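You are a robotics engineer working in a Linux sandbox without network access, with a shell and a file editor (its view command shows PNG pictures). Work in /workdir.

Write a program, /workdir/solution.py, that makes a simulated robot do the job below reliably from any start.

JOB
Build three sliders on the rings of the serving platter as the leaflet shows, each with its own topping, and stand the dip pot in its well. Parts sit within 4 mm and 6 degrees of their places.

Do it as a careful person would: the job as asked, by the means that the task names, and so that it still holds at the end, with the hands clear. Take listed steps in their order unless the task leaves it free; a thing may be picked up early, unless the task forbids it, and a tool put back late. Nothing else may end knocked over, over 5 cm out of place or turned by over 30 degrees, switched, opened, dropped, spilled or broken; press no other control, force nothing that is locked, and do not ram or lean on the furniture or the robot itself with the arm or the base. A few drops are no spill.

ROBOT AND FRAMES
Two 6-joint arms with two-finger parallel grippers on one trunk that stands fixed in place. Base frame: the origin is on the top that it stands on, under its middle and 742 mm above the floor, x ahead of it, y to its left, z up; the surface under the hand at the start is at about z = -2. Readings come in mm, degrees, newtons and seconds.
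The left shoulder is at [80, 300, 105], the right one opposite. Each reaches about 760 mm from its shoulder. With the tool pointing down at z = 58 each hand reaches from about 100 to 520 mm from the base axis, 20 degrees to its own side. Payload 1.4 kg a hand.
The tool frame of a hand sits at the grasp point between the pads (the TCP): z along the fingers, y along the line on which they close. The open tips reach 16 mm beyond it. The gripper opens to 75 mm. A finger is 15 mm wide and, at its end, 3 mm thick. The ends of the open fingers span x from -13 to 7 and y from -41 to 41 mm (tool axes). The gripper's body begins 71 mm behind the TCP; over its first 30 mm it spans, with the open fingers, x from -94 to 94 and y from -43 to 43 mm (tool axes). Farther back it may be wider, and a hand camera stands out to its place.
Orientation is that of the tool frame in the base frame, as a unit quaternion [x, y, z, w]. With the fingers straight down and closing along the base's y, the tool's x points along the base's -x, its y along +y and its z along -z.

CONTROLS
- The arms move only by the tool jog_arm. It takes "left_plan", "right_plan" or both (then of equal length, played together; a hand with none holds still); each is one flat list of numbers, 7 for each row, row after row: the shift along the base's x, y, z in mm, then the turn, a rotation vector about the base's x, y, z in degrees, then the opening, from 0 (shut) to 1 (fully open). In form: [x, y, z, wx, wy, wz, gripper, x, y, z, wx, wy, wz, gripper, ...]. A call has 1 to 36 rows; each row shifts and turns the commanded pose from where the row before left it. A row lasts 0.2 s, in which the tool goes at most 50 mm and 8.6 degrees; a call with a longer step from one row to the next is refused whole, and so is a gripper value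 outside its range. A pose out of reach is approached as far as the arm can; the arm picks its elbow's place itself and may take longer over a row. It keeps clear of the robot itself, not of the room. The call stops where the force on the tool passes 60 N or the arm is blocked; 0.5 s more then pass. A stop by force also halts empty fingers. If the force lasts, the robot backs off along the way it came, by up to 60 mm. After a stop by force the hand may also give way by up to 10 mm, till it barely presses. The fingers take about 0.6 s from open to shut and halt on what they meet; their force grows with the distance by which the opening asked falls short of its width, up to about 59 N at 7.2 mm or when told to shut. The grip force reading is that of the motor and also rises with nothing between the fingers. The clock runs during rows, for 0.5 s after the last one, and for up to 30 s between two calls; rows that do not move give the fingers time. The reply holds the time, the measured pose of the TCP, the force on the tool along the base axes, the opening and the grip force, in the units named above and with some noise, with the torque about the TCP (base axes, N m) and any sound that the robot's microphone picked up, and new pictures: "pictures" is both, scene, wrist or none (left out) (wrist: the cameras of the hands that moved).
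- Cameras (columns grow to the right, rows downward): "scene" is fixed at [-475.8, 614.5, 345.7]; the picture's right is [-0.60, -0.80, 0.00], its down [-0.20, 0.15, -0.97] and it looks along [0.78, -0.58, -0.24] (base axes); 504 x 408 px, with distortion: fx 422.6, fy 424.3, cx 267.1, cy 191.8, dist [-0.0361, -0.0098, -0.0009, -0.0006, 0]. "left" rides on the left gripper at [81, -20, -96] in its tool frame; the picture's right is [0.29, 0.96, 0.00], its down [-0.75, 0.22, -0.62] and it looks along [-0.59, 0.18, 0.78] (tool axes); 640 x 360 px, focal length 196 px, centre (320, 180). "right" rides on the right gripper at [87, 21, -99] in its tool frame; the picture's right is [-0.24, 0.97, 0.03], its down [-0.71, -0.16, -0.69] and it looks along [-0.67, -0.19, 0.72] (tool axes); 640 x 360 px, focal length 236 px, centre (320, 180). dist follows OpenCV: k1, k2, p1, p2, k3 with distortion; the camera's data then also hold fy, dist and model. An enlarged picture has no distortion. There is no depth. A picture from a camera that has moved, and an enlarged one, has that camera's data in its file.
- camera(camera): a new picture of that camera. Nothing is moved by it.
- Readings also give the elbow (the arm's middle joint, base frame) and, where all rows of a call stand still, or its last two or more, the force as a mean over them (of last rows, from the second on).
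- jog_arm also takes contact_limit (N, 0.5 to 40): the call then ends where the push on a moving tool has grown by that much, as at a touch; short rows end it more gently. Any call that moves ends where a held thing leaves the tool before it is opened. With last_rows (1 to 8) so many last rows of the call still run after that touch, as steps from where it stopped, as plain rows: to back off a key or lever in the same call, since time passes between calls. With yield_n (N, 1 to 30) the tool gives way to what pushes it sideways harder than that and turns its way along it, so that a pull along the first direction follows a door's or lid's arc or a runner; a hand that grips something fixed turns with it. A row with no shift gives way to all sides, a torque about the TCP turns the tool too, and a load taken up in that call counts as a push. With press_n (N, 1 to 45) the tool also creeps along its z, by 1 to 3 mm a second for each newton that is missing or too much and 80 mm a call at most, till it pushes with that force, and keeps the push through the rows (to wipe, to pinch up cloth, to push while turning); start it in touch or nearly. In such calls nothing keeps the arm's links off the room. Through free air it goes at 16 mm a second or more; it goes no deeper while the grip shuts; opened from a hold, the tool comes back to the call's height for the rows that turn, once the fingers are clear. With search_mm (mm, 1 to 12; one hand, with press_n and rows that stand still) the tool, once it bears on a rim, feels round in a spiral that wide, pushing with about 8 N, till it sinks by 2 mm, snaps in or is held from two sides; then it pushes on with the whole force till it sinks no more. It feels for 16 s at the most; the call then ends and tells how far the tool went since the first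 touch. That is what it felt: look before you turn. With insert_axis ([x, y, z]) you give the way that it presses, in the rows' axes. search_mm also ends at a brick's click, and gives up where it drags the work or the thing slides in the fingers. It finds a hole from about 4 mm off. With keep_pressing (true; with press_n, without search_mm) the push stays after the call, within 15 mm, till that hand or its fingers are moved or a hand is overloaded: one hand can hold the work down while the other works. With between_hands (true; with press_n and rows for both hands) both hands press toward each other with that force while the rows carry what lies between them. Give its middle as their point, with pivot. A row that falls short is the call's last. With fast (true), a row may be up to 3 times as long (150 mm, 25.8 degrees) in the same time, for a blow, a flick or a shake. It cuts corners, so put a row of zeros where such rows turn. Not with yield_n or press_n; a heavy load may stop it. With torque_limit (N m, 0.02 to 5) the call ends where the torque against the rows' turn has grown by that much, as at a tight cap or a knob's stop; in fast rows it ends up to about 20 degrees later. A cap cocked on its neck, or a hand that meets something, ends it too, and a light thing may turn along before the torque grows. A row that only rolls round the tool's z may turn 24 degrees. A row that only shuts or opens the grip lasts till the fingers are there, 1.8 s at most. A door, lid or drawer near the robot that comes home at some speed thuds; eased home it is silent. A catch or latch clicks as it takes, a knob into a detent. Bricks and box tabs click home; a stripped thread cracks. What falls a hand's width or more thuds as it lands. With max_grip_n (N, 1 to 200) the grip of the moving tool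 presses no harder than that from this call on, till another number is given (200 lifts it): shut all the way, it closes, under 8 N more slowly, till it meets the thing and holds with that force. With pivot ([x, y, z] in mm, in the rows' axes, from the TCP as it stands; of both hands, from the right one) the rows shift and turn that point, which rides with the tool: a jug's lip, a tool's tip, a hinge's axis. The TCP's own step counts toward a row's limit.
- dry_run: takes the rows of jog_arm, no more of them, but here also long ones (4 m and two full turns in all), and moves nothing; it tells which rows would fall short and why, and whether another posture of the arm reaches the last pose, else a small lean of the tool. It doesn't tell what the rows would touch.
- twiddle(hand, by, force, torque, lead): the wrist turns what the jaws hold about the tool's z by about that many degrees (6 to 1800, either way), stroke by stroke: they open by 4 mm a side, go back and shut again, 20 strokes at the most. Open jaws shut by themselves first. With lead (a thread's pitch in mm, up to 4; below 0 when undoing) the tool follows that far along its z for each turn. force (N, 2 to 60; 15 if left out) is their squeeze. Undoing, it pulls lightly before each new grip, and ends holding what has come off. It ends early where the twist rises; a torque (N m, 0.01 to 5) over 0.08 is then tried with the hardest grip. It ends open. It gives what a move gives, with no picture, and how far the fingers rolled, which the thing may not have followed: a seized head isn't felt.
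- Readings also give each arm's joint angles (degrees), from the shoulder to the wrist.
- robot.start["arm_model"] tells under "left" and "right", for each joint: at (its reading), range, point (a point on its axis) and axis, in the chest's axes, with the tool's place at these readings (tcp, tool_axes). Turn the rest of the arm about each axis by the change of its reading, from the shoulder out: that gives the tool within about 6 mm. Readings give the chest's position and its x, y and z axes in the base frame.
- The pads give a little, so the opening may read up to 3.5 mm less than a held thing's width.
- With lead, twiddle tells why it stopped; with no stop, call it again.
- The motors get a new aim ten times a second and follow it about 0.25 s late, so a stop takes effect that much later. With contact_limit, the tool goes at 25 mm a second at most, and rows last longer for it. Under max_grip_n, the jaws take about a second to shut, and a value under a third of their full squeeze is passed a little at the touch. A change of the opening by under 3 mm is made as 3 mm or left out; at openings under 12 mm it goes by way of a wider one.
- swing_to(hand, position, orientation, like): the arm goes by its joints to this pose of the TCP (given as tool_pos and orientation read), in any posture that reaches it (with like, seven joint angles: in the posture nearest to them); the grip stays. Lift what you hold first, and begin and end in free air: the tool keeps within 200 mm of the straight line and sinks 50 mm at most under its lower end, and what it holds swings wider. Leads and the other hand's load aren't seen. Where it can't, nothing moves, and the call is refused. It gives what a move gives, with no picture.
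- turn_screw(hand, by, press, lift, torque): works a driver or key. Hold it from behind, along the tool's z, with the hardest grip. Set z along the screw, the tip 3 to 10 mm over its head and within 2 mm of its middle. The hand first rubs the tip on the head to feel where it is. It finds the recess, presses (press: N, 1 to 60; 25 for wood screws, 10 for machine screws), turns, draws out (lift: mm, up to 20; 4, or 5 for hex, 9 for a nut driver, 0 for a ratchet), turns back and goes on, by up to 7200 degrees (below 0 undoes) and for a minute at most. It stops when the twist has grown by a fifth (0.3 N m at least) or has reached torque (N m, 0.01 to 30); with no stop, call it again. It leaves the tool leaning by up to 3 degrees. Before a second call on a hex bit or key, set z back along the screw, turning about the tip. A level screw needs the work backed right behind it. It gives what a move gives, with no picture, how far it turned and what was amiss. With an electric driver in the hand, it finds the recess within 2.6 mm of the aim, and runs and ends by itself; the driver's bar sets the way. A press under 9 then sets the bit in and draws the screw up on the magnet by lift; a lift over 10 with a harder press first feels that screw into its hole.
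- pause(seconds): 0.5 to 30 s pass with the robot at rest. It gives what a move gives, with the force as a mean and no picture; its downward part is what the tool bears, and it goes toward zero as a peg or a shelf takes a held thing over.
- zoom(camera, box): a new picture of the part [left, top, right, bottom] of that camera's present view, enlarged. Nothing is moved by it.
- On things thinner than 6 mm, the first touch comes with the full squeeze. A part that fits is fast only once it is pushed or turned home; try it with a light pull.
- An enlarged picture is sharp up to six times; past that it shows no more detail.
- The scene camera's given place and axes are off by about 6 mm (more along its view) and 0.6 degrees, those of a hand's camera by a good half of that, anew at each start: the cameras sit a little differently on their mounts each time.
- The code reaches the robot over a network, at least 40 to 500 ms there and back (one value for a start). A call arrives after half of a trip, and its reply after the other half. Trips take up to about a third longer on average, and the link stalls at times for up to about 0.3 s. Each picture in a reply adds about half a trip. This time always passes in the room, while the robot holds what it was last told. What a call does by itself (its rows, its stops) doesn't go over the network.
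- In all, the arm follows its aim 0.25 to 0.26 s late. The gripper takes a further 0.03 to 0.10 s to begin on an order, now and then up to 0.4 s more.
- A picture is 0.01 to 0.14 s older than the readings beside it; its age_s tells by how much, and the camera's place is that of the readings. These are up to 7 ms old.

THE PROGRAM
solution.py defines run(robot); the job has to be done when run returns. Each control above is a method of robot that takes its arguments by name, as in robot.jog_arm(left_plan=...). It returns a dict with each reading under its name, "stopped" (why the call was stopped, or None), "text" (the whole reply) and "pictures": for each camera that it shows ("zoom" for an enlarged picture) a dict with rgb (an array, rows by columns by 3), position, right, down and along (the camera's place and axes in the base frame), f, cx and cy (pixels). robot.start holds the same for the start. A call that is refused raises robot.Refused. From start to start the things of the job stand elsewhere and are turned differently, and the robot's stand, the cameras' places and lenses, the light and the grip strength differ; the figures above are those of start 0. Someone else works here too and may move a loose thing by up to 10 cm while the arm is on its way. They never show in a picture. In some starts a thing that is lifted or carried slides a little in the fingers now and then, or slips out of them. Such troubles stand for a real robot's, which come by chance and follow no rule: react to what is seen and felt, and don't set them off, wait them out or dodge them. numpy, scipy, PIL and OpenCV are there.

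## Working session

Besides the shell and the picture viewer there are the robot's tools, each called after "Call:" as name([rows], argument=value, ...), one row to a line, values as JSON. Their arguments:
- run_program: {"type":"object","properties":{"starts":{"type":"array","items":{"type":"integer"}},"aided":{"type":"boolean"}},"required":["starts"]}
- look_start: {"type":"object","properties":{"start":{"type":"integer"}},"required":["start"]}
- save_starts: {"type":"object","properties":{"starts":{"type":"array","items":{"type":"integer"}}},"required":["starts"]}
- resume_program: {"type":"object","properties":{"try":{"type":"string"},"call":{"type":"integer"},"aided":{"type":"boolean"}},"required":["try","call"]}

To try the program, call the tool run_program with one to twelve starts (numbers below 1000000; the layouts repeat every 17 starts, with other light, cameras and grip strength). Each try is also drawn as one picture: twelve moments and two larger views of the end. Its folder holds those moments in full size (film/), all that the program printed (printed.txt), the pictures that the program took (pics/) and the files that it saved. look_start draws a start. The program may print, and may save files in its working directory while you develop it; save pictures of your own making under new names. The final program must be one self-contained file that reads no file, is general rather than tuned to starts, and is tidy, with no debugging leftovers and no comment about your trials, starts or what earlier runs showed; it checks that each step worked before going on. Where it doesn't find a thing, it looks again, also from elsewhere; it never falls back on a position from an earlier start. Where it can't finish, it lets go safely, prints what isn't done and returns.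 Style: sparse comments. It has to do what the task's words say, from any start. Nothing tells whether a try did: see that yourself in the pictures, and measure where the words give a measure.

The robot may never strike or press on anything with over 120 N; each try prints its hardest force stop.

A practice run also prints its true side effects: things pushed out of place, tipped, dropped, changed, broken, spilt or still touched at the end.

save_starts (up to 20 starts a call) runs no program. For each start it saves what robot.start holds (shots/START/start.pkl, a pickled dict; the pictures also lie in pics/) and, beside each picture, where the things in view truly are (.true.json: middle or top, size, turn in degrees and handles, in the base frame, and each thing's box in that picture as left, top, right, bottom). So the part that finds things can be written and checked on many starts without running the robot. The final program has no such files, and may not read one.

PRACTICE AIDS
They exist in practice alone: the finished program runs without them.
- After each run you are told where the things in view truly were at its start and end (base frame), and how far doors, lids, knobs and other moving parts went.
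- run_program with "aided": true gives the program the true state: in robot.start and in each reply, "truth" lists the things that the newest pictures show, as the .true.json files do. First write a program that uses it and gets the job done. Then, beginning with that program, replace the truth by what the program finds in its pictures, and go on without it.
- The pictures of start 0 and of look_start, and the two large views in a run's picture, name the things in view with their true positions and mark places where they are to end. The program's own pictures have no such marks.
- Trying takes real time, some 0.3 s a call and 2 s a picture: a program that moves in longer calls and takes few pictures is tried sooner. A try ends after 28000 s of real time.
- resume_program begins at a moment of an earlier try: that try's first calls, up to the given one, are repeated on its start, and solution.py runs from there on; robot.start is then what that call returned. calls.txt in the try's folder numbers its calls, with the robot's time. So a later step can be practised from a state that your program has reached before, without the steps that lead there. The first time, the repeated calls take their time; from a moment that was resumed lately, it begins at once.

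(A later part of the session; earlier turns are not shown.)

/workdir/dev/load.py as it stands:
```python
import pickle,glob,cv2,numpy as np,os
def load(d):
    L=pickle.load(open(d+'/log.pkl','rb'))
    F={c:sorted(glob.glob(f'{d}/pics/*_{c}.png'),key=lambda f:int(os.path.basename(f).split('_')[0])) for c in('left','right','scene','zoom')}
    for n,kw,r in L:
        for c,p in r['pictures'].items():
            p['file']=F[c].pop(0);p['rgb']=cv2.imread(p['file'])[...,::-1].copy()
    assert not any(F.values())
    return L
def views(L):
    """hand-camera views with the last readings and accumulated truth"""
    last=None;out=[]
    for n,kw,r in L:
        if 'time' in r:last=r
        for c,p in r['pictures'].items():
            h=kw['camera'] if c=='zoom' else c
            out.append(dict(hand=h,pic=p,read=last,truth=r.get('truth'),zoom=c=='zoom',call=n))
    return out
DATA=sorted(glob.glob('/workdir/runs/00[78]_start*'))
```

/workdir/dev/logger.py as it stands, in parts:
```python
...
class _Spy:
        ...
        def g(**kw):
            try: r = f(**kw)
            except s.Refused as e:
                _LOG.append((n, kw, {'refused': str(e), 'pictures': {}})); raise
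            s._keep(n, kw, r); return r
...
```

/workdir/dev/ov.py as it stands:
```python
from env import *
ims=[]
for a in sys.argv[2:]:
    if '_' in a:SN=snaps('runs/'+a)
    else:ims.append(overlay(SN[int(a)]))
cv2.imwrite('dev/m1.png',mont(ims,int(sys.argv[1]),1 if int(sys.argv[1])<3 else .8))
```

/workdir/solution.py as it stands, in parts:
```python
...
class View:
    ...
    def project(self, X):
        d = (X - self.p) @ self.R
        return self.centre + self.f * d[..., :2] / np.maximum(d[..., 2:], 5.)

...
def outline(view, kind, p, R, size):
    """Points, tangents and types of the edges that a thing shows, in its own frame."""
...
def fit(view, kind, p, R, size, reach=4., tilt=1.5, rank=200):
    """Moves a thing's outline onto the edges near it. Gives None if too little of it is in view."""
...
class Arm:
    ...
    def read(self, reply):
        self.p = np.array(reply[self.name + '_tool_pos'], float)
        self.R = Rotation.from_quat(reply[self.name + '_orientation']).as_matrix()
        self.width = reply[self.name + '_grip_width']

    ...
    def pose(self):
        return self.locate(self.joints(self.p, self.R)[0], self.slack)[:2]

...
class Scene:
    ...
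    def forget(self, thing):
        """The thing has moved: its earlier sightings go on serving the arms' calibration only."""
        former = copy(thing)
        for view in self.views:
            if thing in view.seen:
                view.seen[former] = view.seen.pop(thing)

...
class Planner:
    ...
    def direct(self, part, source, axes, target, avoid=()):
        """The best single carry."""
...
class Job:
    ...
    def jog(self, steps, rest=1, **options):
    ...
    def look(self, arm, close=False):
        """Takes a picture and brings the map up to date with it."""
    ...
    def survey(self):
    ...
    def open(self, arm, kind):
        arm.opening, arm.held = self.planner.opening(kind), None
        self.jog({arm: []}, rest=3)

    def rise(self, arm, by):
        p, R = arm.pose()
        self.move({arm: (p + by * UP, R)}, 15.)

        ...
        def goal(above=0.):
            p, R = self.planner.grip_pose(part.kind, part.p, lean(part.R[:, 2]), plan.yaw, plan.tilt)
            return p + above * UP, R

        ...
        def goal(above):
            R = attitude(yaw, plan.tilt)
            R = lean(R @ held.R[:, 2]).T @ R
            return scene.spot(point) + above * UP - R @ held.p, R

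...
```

```bash
cd /workdir && python3 dev/ev.py runs/014*; for s in 0 1 2; do echo == $s; grep -E "PLAN|width|held|!!|grasp|release|shifted|moved|found" runs/014_start$s/out.txt | sed 's/; the commanded pose.*//' ; done | cut -c1-120 | awk '/PLAN|==/{printf "\n"} {printf "%s |", $0}' | sed 's/  */ /g'
```

```text
014_start0 | TypeError: 'numpy.float64' object is not iterable | plans 7 stock 1 moved 0 found 0 shift 0 !! 3 notseen 0 t 285.7
      bot 1.5 fri 1.3 | bot 2.8 fri 1.7 | bot 1.4 fri 2.6 | dip 2.0
014_start1 | TypeError: 'numpy.float64' object is not iterable | plans 7 stock 1 moved 0 found 0 shift 0 !! 2 notseen 1 t 294.8
      bot 2.0 fri 0.5 | fri 4.4 | bot 7.7 fri 2.7 | dip 1.8
014_start2 | TypeError: 'numpy.float64' object is not iterable | plans 7 stock 1 moved 0 found 0 shift 0 !! 4 notseen 0 t 324.6
      bot 1.4 fri 1.8 | bot 3.0 fri 1.1 | bot 0.9 fri 1.4 | dip 1.6

== 0 |
PLAN dip pot 3 right [ 385.8 -181.2 4. ] tilt 20 turn 0 cost 2.0 None | grasp dip pot [ 0.4 0.5 -0.1] | width dip pot -1.6 10.6 | held [ 6.4 0.3 32.8] 0.9907 | held [ 6.7 0.3 32.3] [ 0.2 0. -0. ] 0.91 47.0 | held [ 6. 0.3 34.6] [-0.3 1. 0. ] 0.79 47.0 | held [ 6.4 0.2 33.2] [ 0.9 -0.7 0. ] 0.96 47.0 | release dip pot [0.1 0.8 1.3] |
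PLAN bottom bun 2 left [213. 450.3 6.7] tilt 0 turn 10 cost 0.0 None | grasp bottom bun [-0.3 0.2 -1.3] | !! stopped in row 4 (left hand): the held thing left the tool | width bottom bun -7.8 1.4 | held [-4. 0.1 17.8] 0.9698 | held [-3.5 -0.3 19.3] [ 2.7 -2.1 -0. ] 1.0 46.6 | held [-3.2 -0.2 18.8] [ 1.7 -2.4 -0. ] 1.0 46.6 | held [-3.2 -0.2 18.8] [ 0.4 -0.7 0. ] 1.0 46.6 | release bottom bun [-0.2 0.8 1.1] |
PLAN bottom bun 1 left [251.6 290.2 6.7] tilt 0 turn 20 cost 0.2 None | grasp bottom bun [-0.3 1.1 -0. ] | !! stopped in row 4 (left hand): the held thing left the tool | width bottom bun -7.3 1.7 | held [-2. -0.4 19. ] 0.9697 | held [-2.4 -0.1 20.1] [ 4.1 -3.3 0. ] 1.0 47.0 | held [-1.7 -0. 19.1] [ 1.3 -1.7 0. ] 1.0 47.0 | held [-1.9 -0. 19.4] [-1.1 0.9 0. ] 1.0 47.0 | release bottom bun [ 0.4 -0.2 0.6] |
PLAN bottom bun 0 left [202.8 364.9 7. ] tilt 0 turn 40 cost 0.8 None | grasp bottom bun [-0.5 0.5 -0.6] | !! stopped in row 4 (left hand): the held thing left the tool | width bottom bun -7.8 1.2 | held [-2.5 -0.2 19. ] 0.9684 | held [-2.7 -0. 19.9] [4.5 0.7 0. ] 0.99 46.6 | held [-2.3 0. 19.2] [-0. -1.9 -0. ] 1.0 46.6 | held [-2.3 -0.6 18.6] [-1.4 0.6 0. ] 0.99 46.6 | release bottom bun [0.5 0.5 1. ] |
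PLAN patty 2 left [336.1 301.5 7.2] tilt 0 turn 0 cost 0.0 None | grasp patty [-0.1 1. -0.2] | width patty 0.5 7.4 | held [-2.6 -0.1 18.9] 0.9987 | held [-2.9 0.1 19. ] [-0.5 -1.5 0. ] 1.0 51.8 | held [-2.2 -0.3 18.3] [0.3 0.4 0. ] 1.0 51.8 | held [-2.1 -0.2 18.3] [ 0.7 0.3 -0. ] 1.0 51.8 | release patty [0.8 0.5 1. ] |
PLAN patty 0 left [328.4 380.5 7.8] tilt 0 turn 0 cost 0.0 None | grasp patty [-0.9 0.4 -1. ] | width patty -0.6 6.5 | held [-3.2 0.1 17. ] 0.9977 | held [-2.9 0.1 16.6] [-0.3 -0.9 0. ] 1.0 50.7 | held [-3.1 -0.4 16.7] [-1.3 0.3 0. ] 1.0 50.7 | held [-2.6 -0.3 16.3] [ 0.4 1. -0. ] 1.0 50.7 | release patty [0.5 0.4 1. ] |
PLAN patty 1 left [320.9 458.2 8.3] tilt 0 turn 0 cost 0.0 None | grasp patty [ 0.4 -0.1 0.1] | width patty 0.6 6.8 | held [-2.4 0.2 17.6] 0.999 | held [-2.2 0. 17.2] [-0.9 -0.4 0. ] 0.96 51.8 | held [-2.2 -0.3 17. ] [-0.5 -0.6 0. ] 1.0 51.8 | held [-1.6 -0.3 16.4] [ 0.9 0.4 -0. ] 1.0 51.8 | release patty [ 0.2 -0.6 0.5] |
== 1 |
PLAN dip pot 3 right [ 368.2 -268.5 -0.8] tilt 0 turn 0 cost 0.0 None | grasp dip pot [-0.4 -0.1 0.5] | width dip pot -2.0 11.1 | held [-1.5 0. 32.5] 0.9916 | held [-1.4 -0. 32.4] [-0.1 -0. 0. ] 0.99 51.5 | held [-1.7 -0.1 32.6] [ 0.5 -0.7 -0. ] 0.95 51.5 | held [-1.6 -0. 32.5] [-0.3 0.2 0. ] 1.0 51.5 | release dip pot [1. 0.2 1.3] |
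PLAN bottom bun 2 right [ 233. -346.7 -1.1] tilt 0 turn -30 cost 0.4 None | grasp bottom bun [ 0.5 -0.8 0.2] | !! stopped in row 4 (right hand): the held thing left the tool | width bottom bun -7.5 2.8 | held [-1.4 -0.6 19.1] 0.9809 | held [-0. -0.2 19. ] [-5.4 1.4 -0. ] 0.97 52.4 | held [-0.2 -0.1 19.2] [ 0.4 -0.9 0. ] 0.94 52.4 | held [-0.1 -0. 19.2] [ 0.6 1.1 -0. ] 0.97 52.4 | release bottom bun [ 0.5 -0.2 0.1] |
PLAN bottom bun 1 left [254.8 422.4 -1. ] tilt 0 turn 0 cost 0.0 None | grasp bottom bun [ 0.2 -1.6 -0.3] | !! stopped in row 4 (left hand): the held thing left the tool | width bottom bun -9.1 5.0 | held [-3. -0.1 18.9] 0.9825 | held [ 4.6 -0.4 27.4] [6.3 7.8 0. ] 0.7 53.6 | held part not seen 0.7555555555555555 | held [16.9 2.1 28.4] [ 3.9 -12.8 0. ] 0.91 53.6 | release bottom bun [-0.3 0. 1.2] |
PLAN bottom bun 0 left [252.4 316. -1.4] tilt 0 turn 20 cost 0.2 None | grasp bottom bun [-0.7 0.2 -1. ] | width bottom bun -6.7 3.1 | held [-3.1 -0.4 17.8] 0.983 | held [-4.2 -0. 19.3] [ 4.8 -2.1 0. ] 1.0 53.1 | held [-3.6 0.3 18. ] [ 1.9 -3.8 0. ] 0.95 53.1 | held [-4. 0.2 18.7] [-1.7 1.3 0. ] 1.0 53.1 | release bottom bun [0.2 0.5 1.3] |
PLAN patty 2 left [343.3 257.2 -1.1] tilt 10 turn 0 cost 0.5 None | grasp patty [0.2 1. 0.1] | width patty 0.3 6.7 | held [-0.4 0. 20.5] 0.9982 | held [ 0.4 0.2 18.9] [2.5 0.3 0. ] 0.96 56.6 | held [-0.4 -0.2 20.1] [-1.5 2.2 0. ] 0.97 56.6 | held [ 0.7 -0.7 18.7] [1.2 0.9 0. ] 1.0 56.6 | release patty [0.5 0. 0.6] |
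PLAN patty 1 left [344.5 336.4 0.2] tilt 0 turn 0 cost 0.0 None | grasp patty [ 0.5 -0.3 -0.6] | width patty -0.4 6.6 | held [-1.7 -0.1 17.6] 0.9922 | held [-1.1 -0.2 17.3] [-0.2 0.8 -0. ] 0.96 55.9 | held [-0.4 -0.5 15.3] [-1.5 0. 0. ] 0.96 55.9 | held [-1.2 -0.4 16.1] [-1.1 -1. -0. ] 0.98 55.9 | release patty [-0.4 0.5 -0.2] |
PLAN patty 0 left [346.2 416. 0.5] tilt 0 turn 0 cost 0.0 None | grasp patty [ 0.5 1.1 -0.3] | width patty 0.5 5.0 | held [-2.2 0.2 17.7] 0.9904 | held [-3. 0.7 18.7] [-5. -1.2 0. ] 0.81 56.8 | held [-0.2 -0.5 14.6] [ 1.9 -4.6 0. ] 1.0 56.8 | held [-0.9 -0.5 15. ] [-1.5 -0.5 0. ] 1.0 56.8 | release patty [ 0.9 -0.2 1.2] |
== 2 |
PLAN dip pot 3 right [ 365.1 -585. -0.4] tilt 0 turn -30 cost 0.4 None | grasp dip pot [-1.2 1.6 -0.4] | width dip pot -1.6 11.2 | held [-4.1 0.3 32. ] 1.0052 | held [-4.2 0.3 31.8] [-0.2 -0.7 0. ] 0.99 49.0 | held [-4.4 0.3 31.9] [-0.2 -0.3 -0. ] 0.99 49.0 | held [-4.4 0.3 31.9] [-0.1 -0.3 0. ] 1.0 49.0 | release dip pot [1.1 0.5 1.2] |
PLAN bottom bun 2 right [ 256.6 -493.6 -0.8] tilt 0 turn 0 cost 0.4 None | grasp bottom bun [ 0. 1. -0.2] | !! stopped in row 4 (right hand): the held thing left the tool | width bottom bun -7.9 2.0 | held [-4.2 0.2 17.9] 0.9853 | held [-4. 0. 17.9] [-4.6 0.4 -0. ] 1.0 48.7 | held [-3.9 0.2 18.5] [-0.4 0. -0. ] 0.94 49.0 | held [-3.6 0. 19.1] [0.3 0.2 0. ] 0.98 48.7 | release bottom bun [0.5 0.5 0.6] |
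PLAN bottom bun 0 right [250.2 47.1 -0.3] tilt 0 turn 0 cost 0.2 None | grasp bottom bun [-0.6 -1.4 -1.7] | !! stopped in row 4 (right hand): the held thing left the tool | width bottom bun -9.0 2.0 | held [-1.5 0.4 17.8] 0.9823 | !! stopped in row 2 (right hand): the held thing left the tool | held [-0.6 0.2 21.8] [-1.1 -4.3 0. ] 0.89 49.6 | held [-2.9 0.2 24.3] [-0.3 -1.4 -0. ] 1.0 49.6 | held [-3.1 0.1 24.4] [ 1.1 -0.6 -0. ] 1.0 49.6 | release bottom bun [-0.7 0.1 0.7] |
PLAN bottom bun 1 left [284.1 203. -0.2] tilt 20 turn 10 cost 2.2 None | grasp bottom bun [ 1. -0.2 0.3] | !! stopped in row 4 (left hand): the held thing left the tool | width bottom bun -7.9 4.1 | held [ 2.3 -0. 19.5] 0.982 | held [ 2.5 -0.2 19.1] [ 0.2 -0.8 -0. ] 0.97 50.2 | held [ 2.4 -0.1 19.1] [1.4 0.1 0. ] 0.96 50.2 | held [ 0. 0.1 22.3] [-0.7 -4.6 -0. ] 0.96 50.2 | release bottom bun [-0.7 0.2 -1. ] |
PLAN patty 2 right [370.3 52.9 -2. ] tilt 10 turn 0 cost 1.0 None | grasp patty [-1.1 -0.8 0.2] | width patty 0.7 6.6 | held [-0.8 0.5 20. ] 1.0094 | held [-1.1 0.2 19.6] [-0.3 -0.7 0. ] 1.0 54.2 | held [ 0.3 0.7 16.7] [ 1.5 0.5 -0. ] 0.95 54.2 | held [ 0.7 0.9 16.2] [0.8 0.8 0. ] 0.96 54.2 | release patty [0.3 0.6 1.1] |
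PLAN patty 1 left [365.5 220.3 -1. ] tilt 20 turn 0 cost 2.0 None | grasp patty [ 1. -0.7 0.2] | width patty -0.2 6.5 | held [ 0.9 -0.1 18.5] 1.0019 | held [ 2.4 -0.1 17.4] [0.1 0.6 0. ] 1.0 53.3 | held [ 3. -0.3 16.4] [-0.1 -0.1 0. ] 0.96 53.3 | held [ 2.8 -0.1 16.4] [ 0.3 -0.2 0. ] 1.0 53.3 | release patty [0.2 1.4 0.4] |
PLAN patty 0 left [367.2 136.9 -0.7] tilt 28 turn 0 cost 4.0 None | grasp patty [ 1.1 -0.4 0.2] | width patty 0.7 3.7 | held [ 3. -0.2 19.3] 1.0009 | held [ 3.9 -0.5 18.9] [-0.1 -0.3 0. ] 0.98 54.2 | held [ 4.4 -0.3 18.3] [ 0.3 -0.2 -0. ] 0.93 54.2 | held [ 4. -0.3 18.7] [ 0.1 -0.3 0. ] 0.86 54.2 | release patty [ 0.6 -0. 0.7] |
```

```bash
cd /workdir && grep -n -A22 "PLAN bottom bun 0" runs/014_start2/out.txt | cut -c1-130; export OMP_NUM_THREADS=1 OPENBLAS_NUM_THREADS=1; python3 dev/ov.py 3 014_start2 36 37 38 39 43 46 014_start1 37 38 39
```

```text
78:PLAN bottom bun 0 right [250.2  47.1  -0.3] tilt 0 turn 0 cost 0.2 None
79-      travel [249.3  45.4  60.8] [-1.   2.5  1.1] 68.5
80-      travel [249.3  45.4  55.2] [-3.  -3.6 -1.1] 68.5
81-   look 35 False ['pat', 'bot', 'tom', 'pat', 'bot'] absent [] [ 0.3 -0.3  0. ] 0.9772
82-      lower [ 1.8 -0.6  5.8] [ 0.2 -0.4  0.1]
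83-      lower [ 1.2 -0.5  1.3] [ 0.3 -0.2  0.1]
84-   look 36 True ['tom', 'bot'] absent [] [ 0.3 -0.2 -0.1] 0.977
85-      lower [ 0.5 -1.1  2.1] [-0.4  0.   0.3]
86-      lower [-1.1 -1.  -1.6] [-0.3  0.1  0.3]
87-   look 37 True ['bot'] absent [] [ 0.4 -0.3 -0.1] 0.9768
88-   grasp bottom bun [-0.6 -1.4 -1.7]
89-   !! stopped in row 4 (right hand): the held thing left the tool; the commanded pose is now the measured one []
90-   width bottom bun -9.0 2.0
91-   look 38 True ['bot'] absent [] [ 0. -0. -0.] 0.9767
92-   held [-1.5  0.4 17.8] 0.9823
93-   !! stopped in row 2 (right hand): the held thing left the tool; the commanded pose is now the measured one []
94-   look 39 True [] absent [] [0. 0. 0.] 0.9767
95-   held [-0.6  0.2 21.8] [-1.1 -4.3  0. ] 0.89 49.6
96-      travel [249.   46.3  50.8] [-0.1  1.4 -2.3] 49.6
97-      travel [ 375.  -124.4   55.6] [-1.9 -3.2  2. ] 49.6
98-   look 40 False ['pat', 'top', 'pla'] absent [] [-0.2  0.  -0.3] 0.9778
99-   look 41 True ['pla'] absent [] [-0.2 -0.1 -0.2] 0.9781
100-   held [-2.9  0.2 24.3] [-0.3 -1.4 -0. ] 1.0 49.6
```

View /workdir/dev/m1.png

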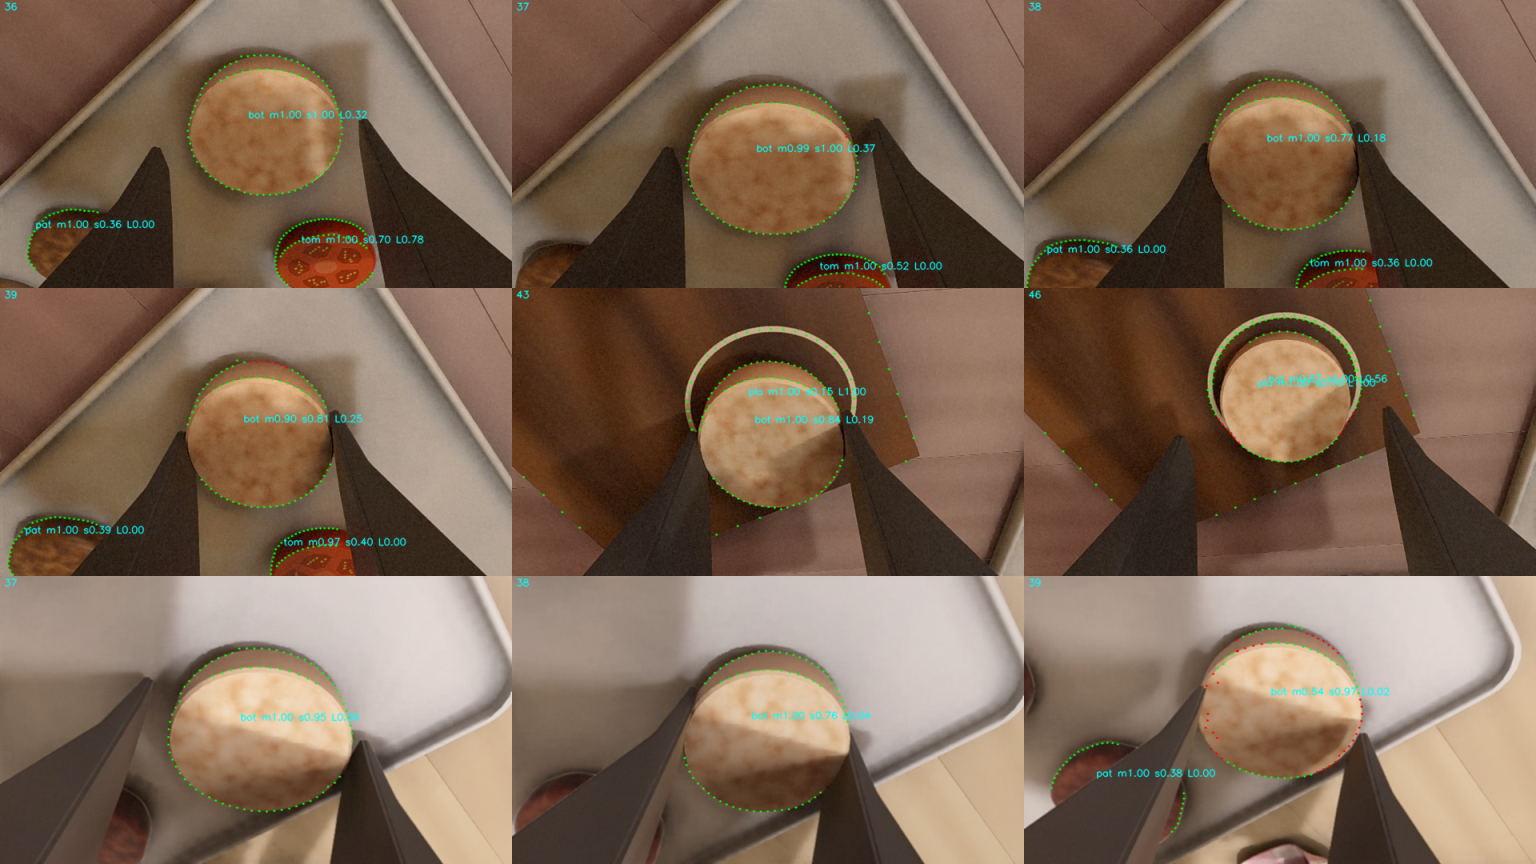

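```bash
cd /workdir && python3 - <<'E'
import sys;sys.path.insert(0,'dev');from ed import sub
sub('e',"return min(*gaps, leaflet.min())","return min(gaps + [leaflet.min()])")
sub('f','''    def pick(self, plan):
        """Takes the part up. False if it has moved away or is not held afterwards."""
''','''    def reach_for(self, plan):
        """Brings the open fingers round the part. False if it has moved away."""
''')
sub('f','''        print('   grasp', part.kind, arm.pose()[0] - goal()[0])  #D
''','''        print('   grasp', part.kind, arm.pose()[0] - goal()[0])  #D
        return True

    def pick(self, plan):
        """Takes the part up. False if it has moved away or is not held afterwards."""
        scene, arm, part = self.scene, plan.arm, plan.part
        if not self.reach_for(plan):
            return False
''')
E
cat > dev/probe_soft.py <<'E'

def oval(self,arm,part,view,closing):
    best=[]
    for k in np.arange(0,.31,.01):
        f=fit(view,part.kind,part.p,np.eye(3)-k*np.outer(closing,closing),self.scene.size,6.,1.5)
        if f:
            P,T,ty=outline(view,f.kind,f.p,f.R,f.size);U=view.project(f.p+f.size*P@f.R.T)
            best.append((np.minimum(norm(f.points[:,None]-U[None],axis=2).min(1),3).mean(),k))
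    return round(min(best)[1]*58*self.scene.size,1)
def build(self):
    self.survey();scene=self.scene
    buns=sorted([p for p in scene.parts if 'bun' in p.kind],key=lambda p:p.kind)
    k0=int(scene.size*1e4)%2*3
    for i,part in enumerate(buns):
        how=TREAT[(i+k0)%6]
        plan=self.planner.direct(part,part.p,np.eye(3),part.p);arm=plan.arm
        if not self.reach_for(plan):continue
        D=58*scene.size;closing=arm.pose()[1][:,1]
        print('TEST',part.kind,part.p[:2],how,'oval',oval(self,arm,part,scene.views[-1],closing))
        scene.forget(part);part.place=9
        for rep in range(3):
            W=[]
            if how[0]=='shut':
                arm.opening=0;r=self.jog({arm:[]},rest=4,max_grip_n=how[1])
            else:
                ops=np.linspace(arm.opening,D-how[2],how[3]+1)[1:];arm.opening=ops[-1]
                r=self.robot.jog_arm(**{arm.name+'_plan':[float(v) for o in ops for v in [0]*6+[o/75]]},max_grip_n=how[1])
            for t in (0,.5,.5,3):
                if t:r=self.robot.pause(seconds=t)
                W.append((round(float(r[arm.name+'_grip_width']-D),1),r[arm.name+'_gripper_force'],'S' if r['stopped'] else ''))
            arm.read(r)
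            o1=oval(self,arm,part,self.look(arm,True),closing)
            self.open(arm,part.kind);self.robot.pause(seconds=2)
            print('   RES',W,'oval',o1,'after',oval(self,arm,part,self.look(arm,True),closing))
        self.rise(arm,40)
TREAT=[('shut',1),('shut',2),('shut',3),('ramp',2,10,1),('ramp',3,9,21),('ramp',200,8,20)]
Job.build=build
E
cat dev/src/*.py dev/probe_soft.py dev/logger.py > solution.py
```

```text
(no output)
```

Call:
run_program(starts=[0,1,2], aided=true)

```text
start 0: the program ran to its end; ended at 345 s after 184 calls; force stops 0; side effects: sb heel0 broken; picture: runs/015_start0/film.png
truly, at the start (base frame, mm): serving platter middle [270.0, 80.0, 6.0], turned -17.0 degrees; bottom bun middle [213.0, 454.0, 9.0], turned -145.0 degrees; fried patty middle [320.0, 460.0, 8.0], turned -84.0 degrees; tomato slice middle [270.0, -280.0, 6.0], turned 22.0 degrees; sesame top bun middle [423.0, 320.0, 14.0], turned 149.0 degrees; bottom bun middle [204.0, 366.0, 9.0], turned 16.0 degrees; fried patty middle [328.0, 382.0, 8.0], turned -34.0 degrees; onion slice middle [308.0, -369.0, 6.0], turned -29.0 degrees; sesame top bun middle [375.0, -274.0, 14.0], turned -150.0 degrees; bottom bun middle [253.0, 291.0, 9.0], turned 72.0 degrees; fried patty middle [336.0, 304.0, 8.0], turned 16.0 degrees; pineapple slice middle [278.0, -215.0, 6.0], turned 21.0 degrees; sesame top bun middle [390.0, -349.0, 14.0], turned -59.0 degrees; dip pot middle [386.0, -179.0, 18.0], turned -52.0 degrees; cream tray middle [376.0, -276.0, 3.0], turned -79.0 degrees; white tray middle [314.0, 381.0, 3.0], turned -84.0 degrees
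truly, at the end (base frame, mm): serving platter middle [270.0, 80.0, 6.0], turned -17.0 degrees; bottom bun middle [213.0, 455.0, 9.0], turned -142.0 degrees; fried patty middle [320.0, 460.0, 8.0], turned -84.0 degrees; tomato slice middle [270.0, -280.0, 6.0], turned 22.0 degrees; sesame top bun middle [423.0, 319.0, 14.0], turned 149.0 degrees; bottom bun middle [255.0, 365.0, 9.0], turned 17.0 degrees; fried patty middle [328.0, 382.0, 8.0], turned -34.0 degrees; onion slice middle [308.0, -369.0, 6.0], turned -29.0 degrees; sesame top bun middle [374.0, -273.0, 14.0], turned -151.0 degrees; bottom bun middle [253.0, 291.0, 9.0], turned 71.0 degrees; fried patty middle [336.0, 304.0, 8.0], turned 16.0 degrees; pineapple slice middle [278.0, -215.0, 6.0], turned 21.0 degrees; sesame top bun middle [390.0, -349.0, 14.0], turned -59.0 degrees; dip pot middle [386.0, -179.0, 18.0], turned -52.0 degrees; cream tray middle [376.0, -276.0, 3.0], turned -79.0 degrees; white tray middle [314.0, 381.0, 3.0], turned -84.0 degrees
-10.2, 2.7, ''), (-10.2, 3.3, '')] oval 10.3 after 2.7
The platter is complete.

start 1: the program ran to its end; ended at 396 s after 219 calls; force stops 0; side effects: none; picture: runs/015_start1/film.png
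truly, at the start (base frame, mm): serving platter middle [251.0, 17.0, 2.0], turned -44.0 degrees; bottom bun middle [255.0, 424.0, 5.0], turned 77.0 degrees; fried patty middle [345.0, 416.0, 4.0], turned -91.0 degrees; tomato slice middle [233.0, 242.0, 2.0], turned -155.0 degrees; sesame top bun middle [419.0, 279.0, 11.0], turned 18.0 degrees; bottom bun middle [253.0, 317.0, 5.0], turned 155.0 degrees; fried patty middle [344.0, 337.0, 4.0], turned -41.0 degrees; onion slice middle [254.0, -417.0, 2.0], turned -42.0 degrees; sesame top bun middle [337.0, -340.0, 11.0], turned 169.0 degrees; bottom bun middle [237.0, -343.0, 5.0], turned -175.0 degrees; fried patty middle [342.0, 259.0, 4.0], turned 9.0 degrees; pineapple slice middle [260.0, -259.0, 2.0], turned 8.0 degrees; sesame top bun middle [338.0, -428.0, 11.0], turned -91.0 degrees; dip pot middle [372.0, -265.0, 15.0], turned 100.0 degrees; cream tray middle [341.0, -341.0, -2.0], turned -92.0 degrees; white tray middle [330.0, 338.0, -2.0], turned -91.0 degrees
truly, at the end (base frame, mm): serving platter middle [251.0, 17.0, 2.0], turned -44.0 degrees; bottom bun middle [258.0, 419.0, 5.0], turned 76.0 degrees; fried patty middle [347.0, 413.0, 4.0], turned -92.0 degrees; tomato slice middle [233.0, 240.0, 2.0], turned -156.0 degrees; sesame top bun middle [420.0, 278.0, 11.0], turned 16.0 degrees; bottom bun middle [254.0, 314.0, 5.0], turned 155.0 degrees; fried patty middle [344.0, 334.0, 4.0], turned -42.0 degrees; onion slice middle [251.0, -420.0, 2.0], turned -42.0 degrees; sesame top bun middle [334.0, -343.0, 11.0], turned 169.0 degrees; bottom bun middle [235.0, -345.0, 5.0], turned -175.0 degrees; fried patty middle [342.0, 255.0, 4.0], turned 8.0 degrees; pineapple slice middle [256.0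, -262.0, 2.0], turned 8.0 degrees; sesame top bun middle [333.0, -434.0, 11.0], turned -93.0 degrees; dip pot middle [368.0, -267.0, 15.0], turned 100.0 degrees; white tray middle [330.0, 334.0, -2.0], turned -92.0 degrees; cream tray middle [338.0, -343.0, -2.0], turned -92.0 degrees
, (-6.7, 2.4, ''), (-6.7, 2.4, '')] oval 5.4 after 0.6
The platter is complete.

start 2: the program ran to its end; ended at 434 s after 216 calls; force stops 0; side effects: sb crown0 broken; picture: runs/015_start2/film.png
truly, at the start (base frame, mm): serving platter middle [297.0, -193.0, 3.0], turned -155.0 degrees; bottom bun middle [278.0, 200.0, 6.0], turned 159.0 degrees; fried patty middle [358.0, 218.0, 5.0], turned -88.0 degrees; tomato slice middle [272.0, 129.0, 3.0], turned 36.0 degrees; sesame top bun middle [357.0, -422.0, 11.0], turned 26.0 degrees; bottom bun middle [249.0, -494.0, 6.0], turned 180.0 degrees; fried patty middle [361.0, 134.0, 5.0], turned -38.0 degrees; onion slice middle [278.0, -582.0, 3.0], turned -38.0 degrees; sesame top bun middle [372.0, -520.0, 11.0], turned 52.0 degrees; bottom bun middle [245.0, 46.0, 6.0], turned -113.0 degrees; fried patty middle [363.0, 51.0, 5.0], turned 12.0 degrees; pineapple slice middle [273.0, -415.0, 3.0], turned 12.0 degrees; sesame top bun middle [450.0, 56.0, 11.0], turned 112.0 degrees; dip pot middle [357.0, -586.0, 15.0], turned 94.0 degrees; napkin middle [335.0, 400.0, 19.0], its own corners [[370.0, 447.0, -6.0], [211.0, 411.0, 2.0], [369.0, 332.0, 30.0], [459.0, 361.0, -4.0]], 21% lying open; cream tray middle [365.0, -496.0, 0.0], turned -88.0 degrees
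truly, at the end (base frame, mm): serving platter middle [297.0, -193.0, 3.0], turned -155.0 degrees; bottom bun middle [280.0, 197.0, 6.0], turned 157.0 degrees; fried patty middle [360.0, 214.0, 5.0], turned -89.0 degrees; tomato slice middle [272.0, 126.0, 3.0], turned 36.0 degrees; sesame top bun middle [358.0, -425.0, 11.0], turned 27.0 degrees; bottom bun middle [250.0, -492.0, 6.0], turned 180.0 degrees; fried patty middle [361.0, 130.0, 5.0], turned -39.0 degrees; onion slice middle [279.0, -581.0, 3.0], turned -38.0 degrees; sesame top bun middle [371.0, -519.0, 11.0], turned 54.0 degrees; bottom bun middle [245.0, 41.0, 6.0], turned -113.0 degrees; fried patty middle [363.0, 47.0, 5.0], turned 11.0 degrees; pineapple slice middle [273.0, -414.0, 3.0], turned 12.0 degrees; sesame top bun middle [451.0, 56.0, 11.0], turned 110.0 degrees; dip pot middle [358.0, -585.0, 15.0], turned 94.0 degrees; white tray middle [346.0, 130.0, 0.0], turned -89.0 degrees; cream tray middle [365.0, -494.0, 0.0], turned -88.0 degrees
, (-8.3, 0.8, ''), (-8.3, 0.7, '')] oval 4.6 after 0.6
The platter is complete.
```

```bash
cd /workdir && for s in 0 1 2; do echo == $s; grep -E "TEST|RES|Error" runs/015_start$s/out.txt | sed "s/, ''//g"; done
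```

```text
== 0
TEST bottom bun [215.6 449.8] ('ramp', 3, 9, 21) oval 0.0
   RES [(-10.1, 0.7), (-10.1, 1.0), (-10.1, 0.8), (-10.1, 0.4)] oval 8.1 after 2.7
   RES [(-11.6, 2.2, 'S'), (-16.7, 11.3), (-9.0, 0.9), (-9.0, 0.7)] oval 6.5 after 4.9
   RES [(-10.1, 0.5), (-10.1, 0.6), (-10.1, 0.9), (-10.1, 1.1)] oval 8.1 after 4.9
TEST bottom bun [253.8 286.4] ('ramp', 200, 8, 20) oval 0.0
   RES [(-8.2, 2.0), (-8.2, 1.9), (-8.2, 2.1), (-8.2, 2.4)] oval 6.0 after 0.0
   RES [(-7.9, 2.1), (-7.9, 1.6), (-7.9, 1.5), (-7.9, 1.7)] oval 4.9 after 0.0
   RES [(-9.3, 2.2, 'S'), (-9.3, 2.1), (-9.3, 2.8), (-9.3, 1.8)] oval 6.5 after 0.0
TEST top bun [ 372.8 -275.9] ('shut', 1) oval 0.0
   RES [(-9.3, 2.5), (-9.3, 2.1), (-9.3, 2.3), (-9.3, 1.8)] oval 7.6 after 0.5
   RES [(-7.1, 1.0), (-7.1, 1.0), (-7.1, 1.3), (-7.1, 1.4)] oval 4.9 after 0.0
   RES [(-6.7, 0.5), (-6.7, 0.9), (-6.7, 1.3), (-6.7, 0.9)] oval 4.9 after 0.5
TEST top bun [425.  312.7] ('shut', 2) oval 1.1
   RES [(-9.7, 4.2), (-10.1, 3.2), (-10.1, 2.6), (-10.1, 2.4)] oval 10.3 after 0.5
   RES [(-7.1, 2.0), (-7.5, 2.2), (-7.5, 1.7), (-7.5, 1.9)] oval 6.5 after 1.1
   RES [(-9.7, 3.2), (-10.1, 3.0), (-10.1, 2.9), (-10.1, 2.8)] oval 9.7 after 1.1
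TEST top bun [ 387.6 -351.6] ('shut', 3) oval 1.6
   RES [(-7.6, 10.9), (-10.2, 3.0), (-10.2, 2.9), (-10.2, 3.1)] oval 9.8 after 2.7
   RES [(-9.4, 8.0), (-10.2, 2.4), (-10.2, 3.1), (-10.2, 3.2)] oval 9.8 after 2.7
   RES [(-10.2, 3.6), (-10.2, 3.1), (-10.2, 2.7), (-10.2, 3.3)] oval 10.3 after 2.7
== 1
TEST bottom bun [257.8 422.2] ('ramp', 2, 10, 1) oval 0.0
   RES [(-3.2, 1.9), (-3.2, 2.0), (-6.0, 0.6), (-8.8, 4.2)] oval 4.2 after 0.0
   RES [(-5.3, 1.8), (-5.3, 2.2), (-5.3, 2.1), (-5.3, 2.2)] oval 0.6 after 0.0
   RES [(-3.0, 1.2), (-6.9, 2.6), (-6.9, 2.4), (-6.9, 2.0)] oval 2.4 after 0.0
TEST bottom bun [254.4 314.1] ('ramp', 3, 9, 21) oval 0.0
   RES [(-5.7, 2.3, 'S'), (-5.7, 2.4), (-5.7, 1.6), (-5.7, 2.4)] oval 3.0 after 0.0
   RES [(-4.5, 0.1, 'S'), (-5.2, 0.8), (-5.0, 1.8), (-5.0, 1.7)] oval 0.0 after 0.0
   RES [(-6.4, 2.9), (-6.4, 3.2), (-6.4, 2.9), (-6.4, 2.4)] oval 1.2 after 0.0
TEST bottom bun [ 234.8 -347.9] ('ramp', 200, 8, 20) oval 0.0
   RES [(-7.8, 0.0, 'S'), (-7.4, 0.1), (-7.6, 2.5), (-7.6, 2.8)] oval 3.0 after 0.0
   RES [(-7.4, 0.1, 'S'), (-7.6, 3.1), (-7.6, 2.1), (-7.6, 2.8)] oval 3.0 after 0.0
   RES [(-8.5, 3.1, 'S'), (-8.3, 3.5), (-8.3, 3.3), (-8.3, 3.3)] oval 3.6 after 0.0
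TEST top bun [ 335.3 -343.6] ('shut', 1) oval 1.2
   RES [(-7.6, 2.8), (-7.6, 2.8), (-7.6, 3.2), (-7.6, 2.7)] oval 5.4 after 1.2
   RES [(-6.2, 1.8), (-6.2, 2.3), (-6.2, 1.8), (-6.2, 2.1)] oval 4.2 after 0.0
   RES [(-7.6, 3.0), (-7.6, 2.7), (-7.6, 3.0), (-7.6, 3.4)] oval 6.0 after 0.6
TEST top bun [ 333.8 -432.6] ('shut', 2) oval 0.6
   RES [(-2.9, 1.3), (-6.1, 8.1), (-7.0, 4.3), (-7.0, 3.8)] oval 16.7 after 16.1
   RES [(-2.7, 1.8), (-2.7, 1.5), (-2.7, 1.1), (-2.7, 1.2)] oval 10.7 after 17.3
   RES [(-2.2, 1.3), (-2.2, 1.1), (-2.2, 1.5), (-6.3, 4.7)] oval 6.0 after 9.0
TEST top bun [423.1 274.5] ('shut', 3) oval 1.8
   RES [(-6.7, 2.9), (-6.7, 3.0), (-6.7, 3.0), (-6.7, 2.8)] oval 6.6 after 1.8
   RES [(-8.3, 3.5), (-8.3, 4.6), (-8.3, 4.4), (-8.3, 4.3)] oval 7.2 after 1.8
   RES [(-6.7, 2.7), (-6.7, 2.3), (-6.7, 2.4), (-6.7, 2.4)] oval 5.4 after 0.6
== 2
TEST bottom bun [ 255.1 -493.7] ('shut', 1) oval 0.0
   RES [(-3.6, 2.8), (-3.9, 2.7), (-3.9, 1.9), (-3.9, 1.7)] oval 0.0 after 0.0
   RES [(-3.3, 2.1), (-3.3, 2.0), (-3.3, 2.7), (-3.3, 2.6)] oval 0.0 after 0.0
   RES [(-3.0, 2.0), (-3.0, 2.0), (-3.0, 2.2), (-3.0, 2.3)] oval 0.0 after 0.0
TEST bottom bun [284.1 202.9] ('shut', 2) oval 0.0
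   RES [(-7.1, 1.1), (-7.1, 1.4), (-7.1, 1.8), (-7.1, 1.4)] oval 4.5 after 0.0
   RES [(-7.7, 13.2), (-11.1, 3.5), (-11.1, 3.7), (-11.1, 3.8)] oval 7.9 after 0.0
   RES [(-7.7, 1.5), (-7.4, 1.9), (-7.4, 1.5), (-7.4, 1.6)] oval 5.1 after 0.0
TEST bottom bun [250.3  48.1] ('shut', 3) oval 0.0
   RES [(-9.3, 3.6), (-9.6, 3.4), (-9.6, 2.7), (-9.6, 2.5)] oval 6.2 after 0.0
   RES [(-9.6, 4.1), (-9.6, 3.1), (-9.6, 3.4), (-9.6, 3.1)] oval 6.2 after 0.0
   RES [(-9.0, 6.2), (-9.9, 3.4), (-9.9, 2.8), (-9.9, 3.5)] oval 6.8 after 0.0
TEST top bun [ 364.7 -421.6] ('ramp', 2, 10, 1) oval 0.0
   RES [(-7.5, 1.8), (-7.5, 1.5), (-7.5, 1.5), (-7.5, 1.8)] oval 3.4 after 0.6
   RES [(-4.4, 10.5), (-10.3, 5.3), (-10.9, 3.0), (-10.9, 2.9)] oval 7.4 after 0.0
   RES [(-4.4, 9.6), (-12.5, 38.6), (-10.3, 0.8), (-10.3, 0.8)] oval 6.8 after 2.8
TEST top bun [ 380.2 -521. ] ('ramp', 3, 9, 21) oval 0.0
   RES [(-9.1, 1.9, 'S'), (-9.1, 2.1), (-9.1, 2.1), (-9.1, 2.4)] oval 5.7 after 0.0
   RES [(-8.8, 1.6), (-8.8, 1.1), (-8.8, 1.6), (-8.8, 1.7)] oval 4.0 after 0.0
   RES [(-10.0, 2.4), (-10.0, 1.8), (-10.0, 2.1), (-10.0, 2.9)] oval 6.3 after 0.6
TEST top bun [458.3  58.6] ('ramp', 200, 8, 20) oval 0.6
   RES [(-4.3, 0.0, 'S'), (-4.3, 0.2), (-4.3, 0.7), (-4.3, 0.5)] oval 0.6 after 2.3
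   RES [(-9.9, 3.3), (-10.8, 2.8), (-8.3, 0.7), (-8.3, 0.6)] oval 4.0 after 3.4
   RES [(-8.3, 1.0, 'S'), (-8.3, 1.0), (-8.3, 0.8), (-8.3, 0.7)] oval 4.6 after 0.6
```

```bash
cd /workdir
cat dev/truth.py | head -30; python3 - <<'E'
import json,glob,numpy as np
for s in range(17):
    T={}
    for f in glob.glob(f'/workdir/shots/{s}/pics/*.true.json'):
        d=json.load(open(f));d=d if isinstance(d,list) else d.get('things',d)
        for t in d:
            if 'centre' in t:T[(t['name'],tuple(t['centre']))]=t
    T=list(T.values());out=[]
    for tr in [t for t in T if 'tray' in t['name']]:
        a=np.radians(tr['yaw']);R=np.array([[np.cos(a),-np.sin(a)],[np.sin(a),np.cos(a)]]);g=[]
        for t in T:
            if t['name'].split()[-1] in('bun','patty','slice','pot'):
                e=np.array(tr['size'][:2])/2-abs((np.array(t['centre'][:2])-tr['centre'][:2])@R)-t['size'][0]/2
                if e.min()>-10:g.append(tuple(sorted(np.int32(e).tolist())))
        out.append((tr['size'],int(tr['yaw']),sorted(g)[:3]))
    print(s,out)
E
```

```text
import json,glob
def truth(s):
    T={}
    for f in glob.glob(f'shots/{s}/pics/*.true.json'):
        for t in json.load(open(f))['things']:
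            T[(t['name'],tuple(t.get('centre',t.get('top'))))]=t
    return sorted(T.values(),key=lambda t:t['name'])
if __name__=='__main__':
  for s in range(17):
    T=truth(s)
    print(s,'; '.join(f"{t['name'].split()[0][:4]} {t['centre'][0]:.0f},{t['centre'][1]:.0f}"+(f" yaw{t['yaw']:.0f} {t['size']} z{t['foot_top_z']}" if t['name'].startswith('serv') else '') for t in T))
  import collections,numpy as np
  D=collections.defaultdict(list)
  for s in range(17):
    for t in truth(s): D[t['name']].append(t['size']+t['foot_top_z'])
  for k,v in D.items(): print(k,len(v),np.min(v,0),np.max(v,0),np.mean(v,0).round(1))
  print(set(k for s in range(17) for t in truth(s) for k in t))
0 [([253.0, 309.0, 11.0], -79, [(9, 102), (22, 44), (24, 46)]), ([253.0, 309.0, 11.0], -84, [(16, 34), (16, 57), (16, 96)])]
1 [([253.0, 310.0, 11.0], -92, [(9, 125), (19, 43), (21, 91)]), ([253.0, 310.0, 11.0], -91, [(2, 33), (12, 49), (19, 112)])]
2 [([269.0, 328.0, 12.0], -88, [(19, 127), (20, 100), (23, 48)])]
3 [([263.0, 321.0, 12.0], -88, [(21, 45), (21, 106), (25, 47)])]
4 [([257.0, 314.0, 11.0], -92, [(17, 117), (21, 44), (23, 47)]), ([257.0, 314.0, 11.0], -90, [(18, 31), (21, 114), (21, 114)])]
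5 [([270.0, 330.0, 12.0], -84, [(25, 49), (26, 50), (33, 107)])]
6 [([266.0, 325.0, 12.0], -97, [(13, 125), (22, 47), (26, 48)]), ([266.0, 325.0, 12.0], -88, [(22, 119), (22, 120), (25, 35)])]
7 [([268.0, 328.0, 12.0], -94, [(23, 122), (23, 122), (24, 99)]), ([268.0, 328.0, 12.0], -94, [(23, 129), (24, 48), (26, 51)])]
8 [([269.0, 329.0, 12.0], -96, [(22, 120), (22, 121), (24, 56)]), ([269.0, 329.0, 12.0], -95, [(11, 109), (22, 47), (25, 48)])]
9 [([264.0, 323.0, 12.0], -87, [(19, 32), (21, 119), (22, 117)]), ([264.0, 323.0, 12.0], -91, [(22, 45), (25, 47), (28, 130)])]
10 [([264.0, 322.0, 12.0], -92, [(19, 115), (20, 117), (25, 45)]), ([264.0, 322.0, 12.0], -92, [(3, 113), (19, 44), (22, 117)])]
11 [([262.0, 321.0, 12.0], -84, [(14, 132), (23, 47), (23, 100)]), ([262.0, 321.0, 12.0], -89, [(8, 44), (23, 120), (23, 120)])]
12 [([255.0, 311.0, 11.0], -90, [(5, 104), (21, 42), (22, 45)]), ([255.0, 311.0, 11.0], -83, [(14, 19), (20, 113), (20, 114)])]
13 [([258.0, 315.0, 11.0], -98, [(12, 121), (22, 43), (23, 46)]), ([258.0, 315.0, 11.0], -97, [(13, 52), (14, 38), (20, 116)])]
14 [([257.0, 314.0, 11.0], -97, [(9, 30), (18, 113), (20, 113)]), ([257.0, 314.0, 11.0], -96, [(17, 103), (18, 95), (20, 42)])]
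15 [([269.0, 329.0, 12.0], -83, [(10, 121), (17, 103), (22, 46)]), ([269.0, 329.0, 12.0], -83, [(12, 49), (22, 59), (22, 120)])]
16 [([251.0, 307.0, 11.0], -87, [(17, 109), (19, 41), (22, 44)]), ([251.0, 307.0, 11.0], -85, [(3, 19), (19, 111), (19, 112)])]
```

```bash
cd /workdir && cat dev/t13.py; cat dev/t15.py | head -30
```

```text
import sys;sys.path.insert(0,'dev')
from load import *; from mont import mont
for f in('a_head','b_vision','c_arm','d_scene'):exec(compile(open(f'dev/src/{f}.py').read(),f,'exec'))
import time
np.set_printoptions(precision=2,suppress=True,linewidth=200)
O={**pickle.load(open('dev/poses0.pkl','rb')),**pickle.load(open('dev/poses1.pkl','rb'))}
NM={'bottom':'bottom bun','top':'top bun','pot':'dip pot'}
for d in DATA[int(sys.argv[1])::2]:
    L=load(d);V=views(L);s=O[d]['s'];t0=time.time()
    A={h:Arm(h,L[0][2]) for h in('left','right')};S=Scene(list(A.values()))
    for i in(14,15):
        a=A[V[i]['hand']];a.read(V[i]['read']);v=View(V[i]['pic']);v.p,v.R=a.stated_eye,a.eye_axes;dm,sc=fingertips(v,a.width);a.eye=a.stated_eye+dm
    def add(i):
        a=A[V[i]['hand']];a.read(V[i]['read']);return S.add(a,V[i]['pic'])
    for i in range(1,9):add(i)
    miss=S.take_stock();t1=time.time()
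    def rep():
        E=[];X=[]
        for t in S.parts+[S.platter]*bool(S.platter):
            e=min([(p-t.p) for k,p,R in O[d]['T'] if NM.get(k,k)==t.kind],key=norm);E.append(e);X.append(t.p)
        E=np.array(E);return f"s {100*(S.size/s-1):.2f}% dz {S.common[0]-O[d]['z']:.1f} maxerr {norm(E-E.mean(0),axis=1).max():.1f}"
    r1=rep();Rp=[R for k,p,R in O[d]['T'] if k=='platter'][0];jump=[];ab=[];sl=[]
    for i in range(16,len(V)):
        v=add(i);t=min(S.parts+[S.platter],key=lambda t:norm(t.p-v.hand_p));p0=v.hand_p-t.p;ab+=[t.kind for t in S.track(v,8.)];S.adjust();jump.append(norm(v.hand_p-t.p-p0));sl.append(v.slack)
    print(d[-3:],miss,np.round(S.dbg),round(rotvec(Rp.T@S.platter.R)[2]/DEG,1),r1,'|',rep(),'floor %.1f'%S.common[1],f'{t1-t0:.1f}s {time.time()-t1:.1f}s jump med {np.median(jump):.1f} max {max(jump):.1f}',ab,'\n    ',S.common[3::2]*100,S.common[4::2],flush=True)
from env import *
ims=[]
for d in [d for d in DATA if d[-3:] in sys.argv[1:]]:
    L=load(d);V=views(L)
    A={h:Arm(h,L[0][2]) for h in('left','right')};S=Scene(list(A.values()))
    for i in(14,15):
        a=A[V[i]['hand']];a.read(V[i]['read']);v=View(V[i]['pic']);v.p,v.R=a.stated_eye,a.eye_axes;dm,sc=fingertips(v,a.width);a.eye=a.stated_eye+dm
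    for i in(2,4,6,8,1,3,5,7):
        a=A[V[i]['hand']];a.read(V[i]['read']);v=S.add(a,V[i]['pic']);im=show(v)
        for f,sc in S.detect(v,KINDS+['ring'],0):drawfit(im,f);label(im,f.points.mean(0),f'{f.kind[:3]} {sc[f.kind]:.2f}')
        ims.append(im[:280,80:560])
cv2.imwrite('dev/m1.png',mont(ims,4,.85))
```

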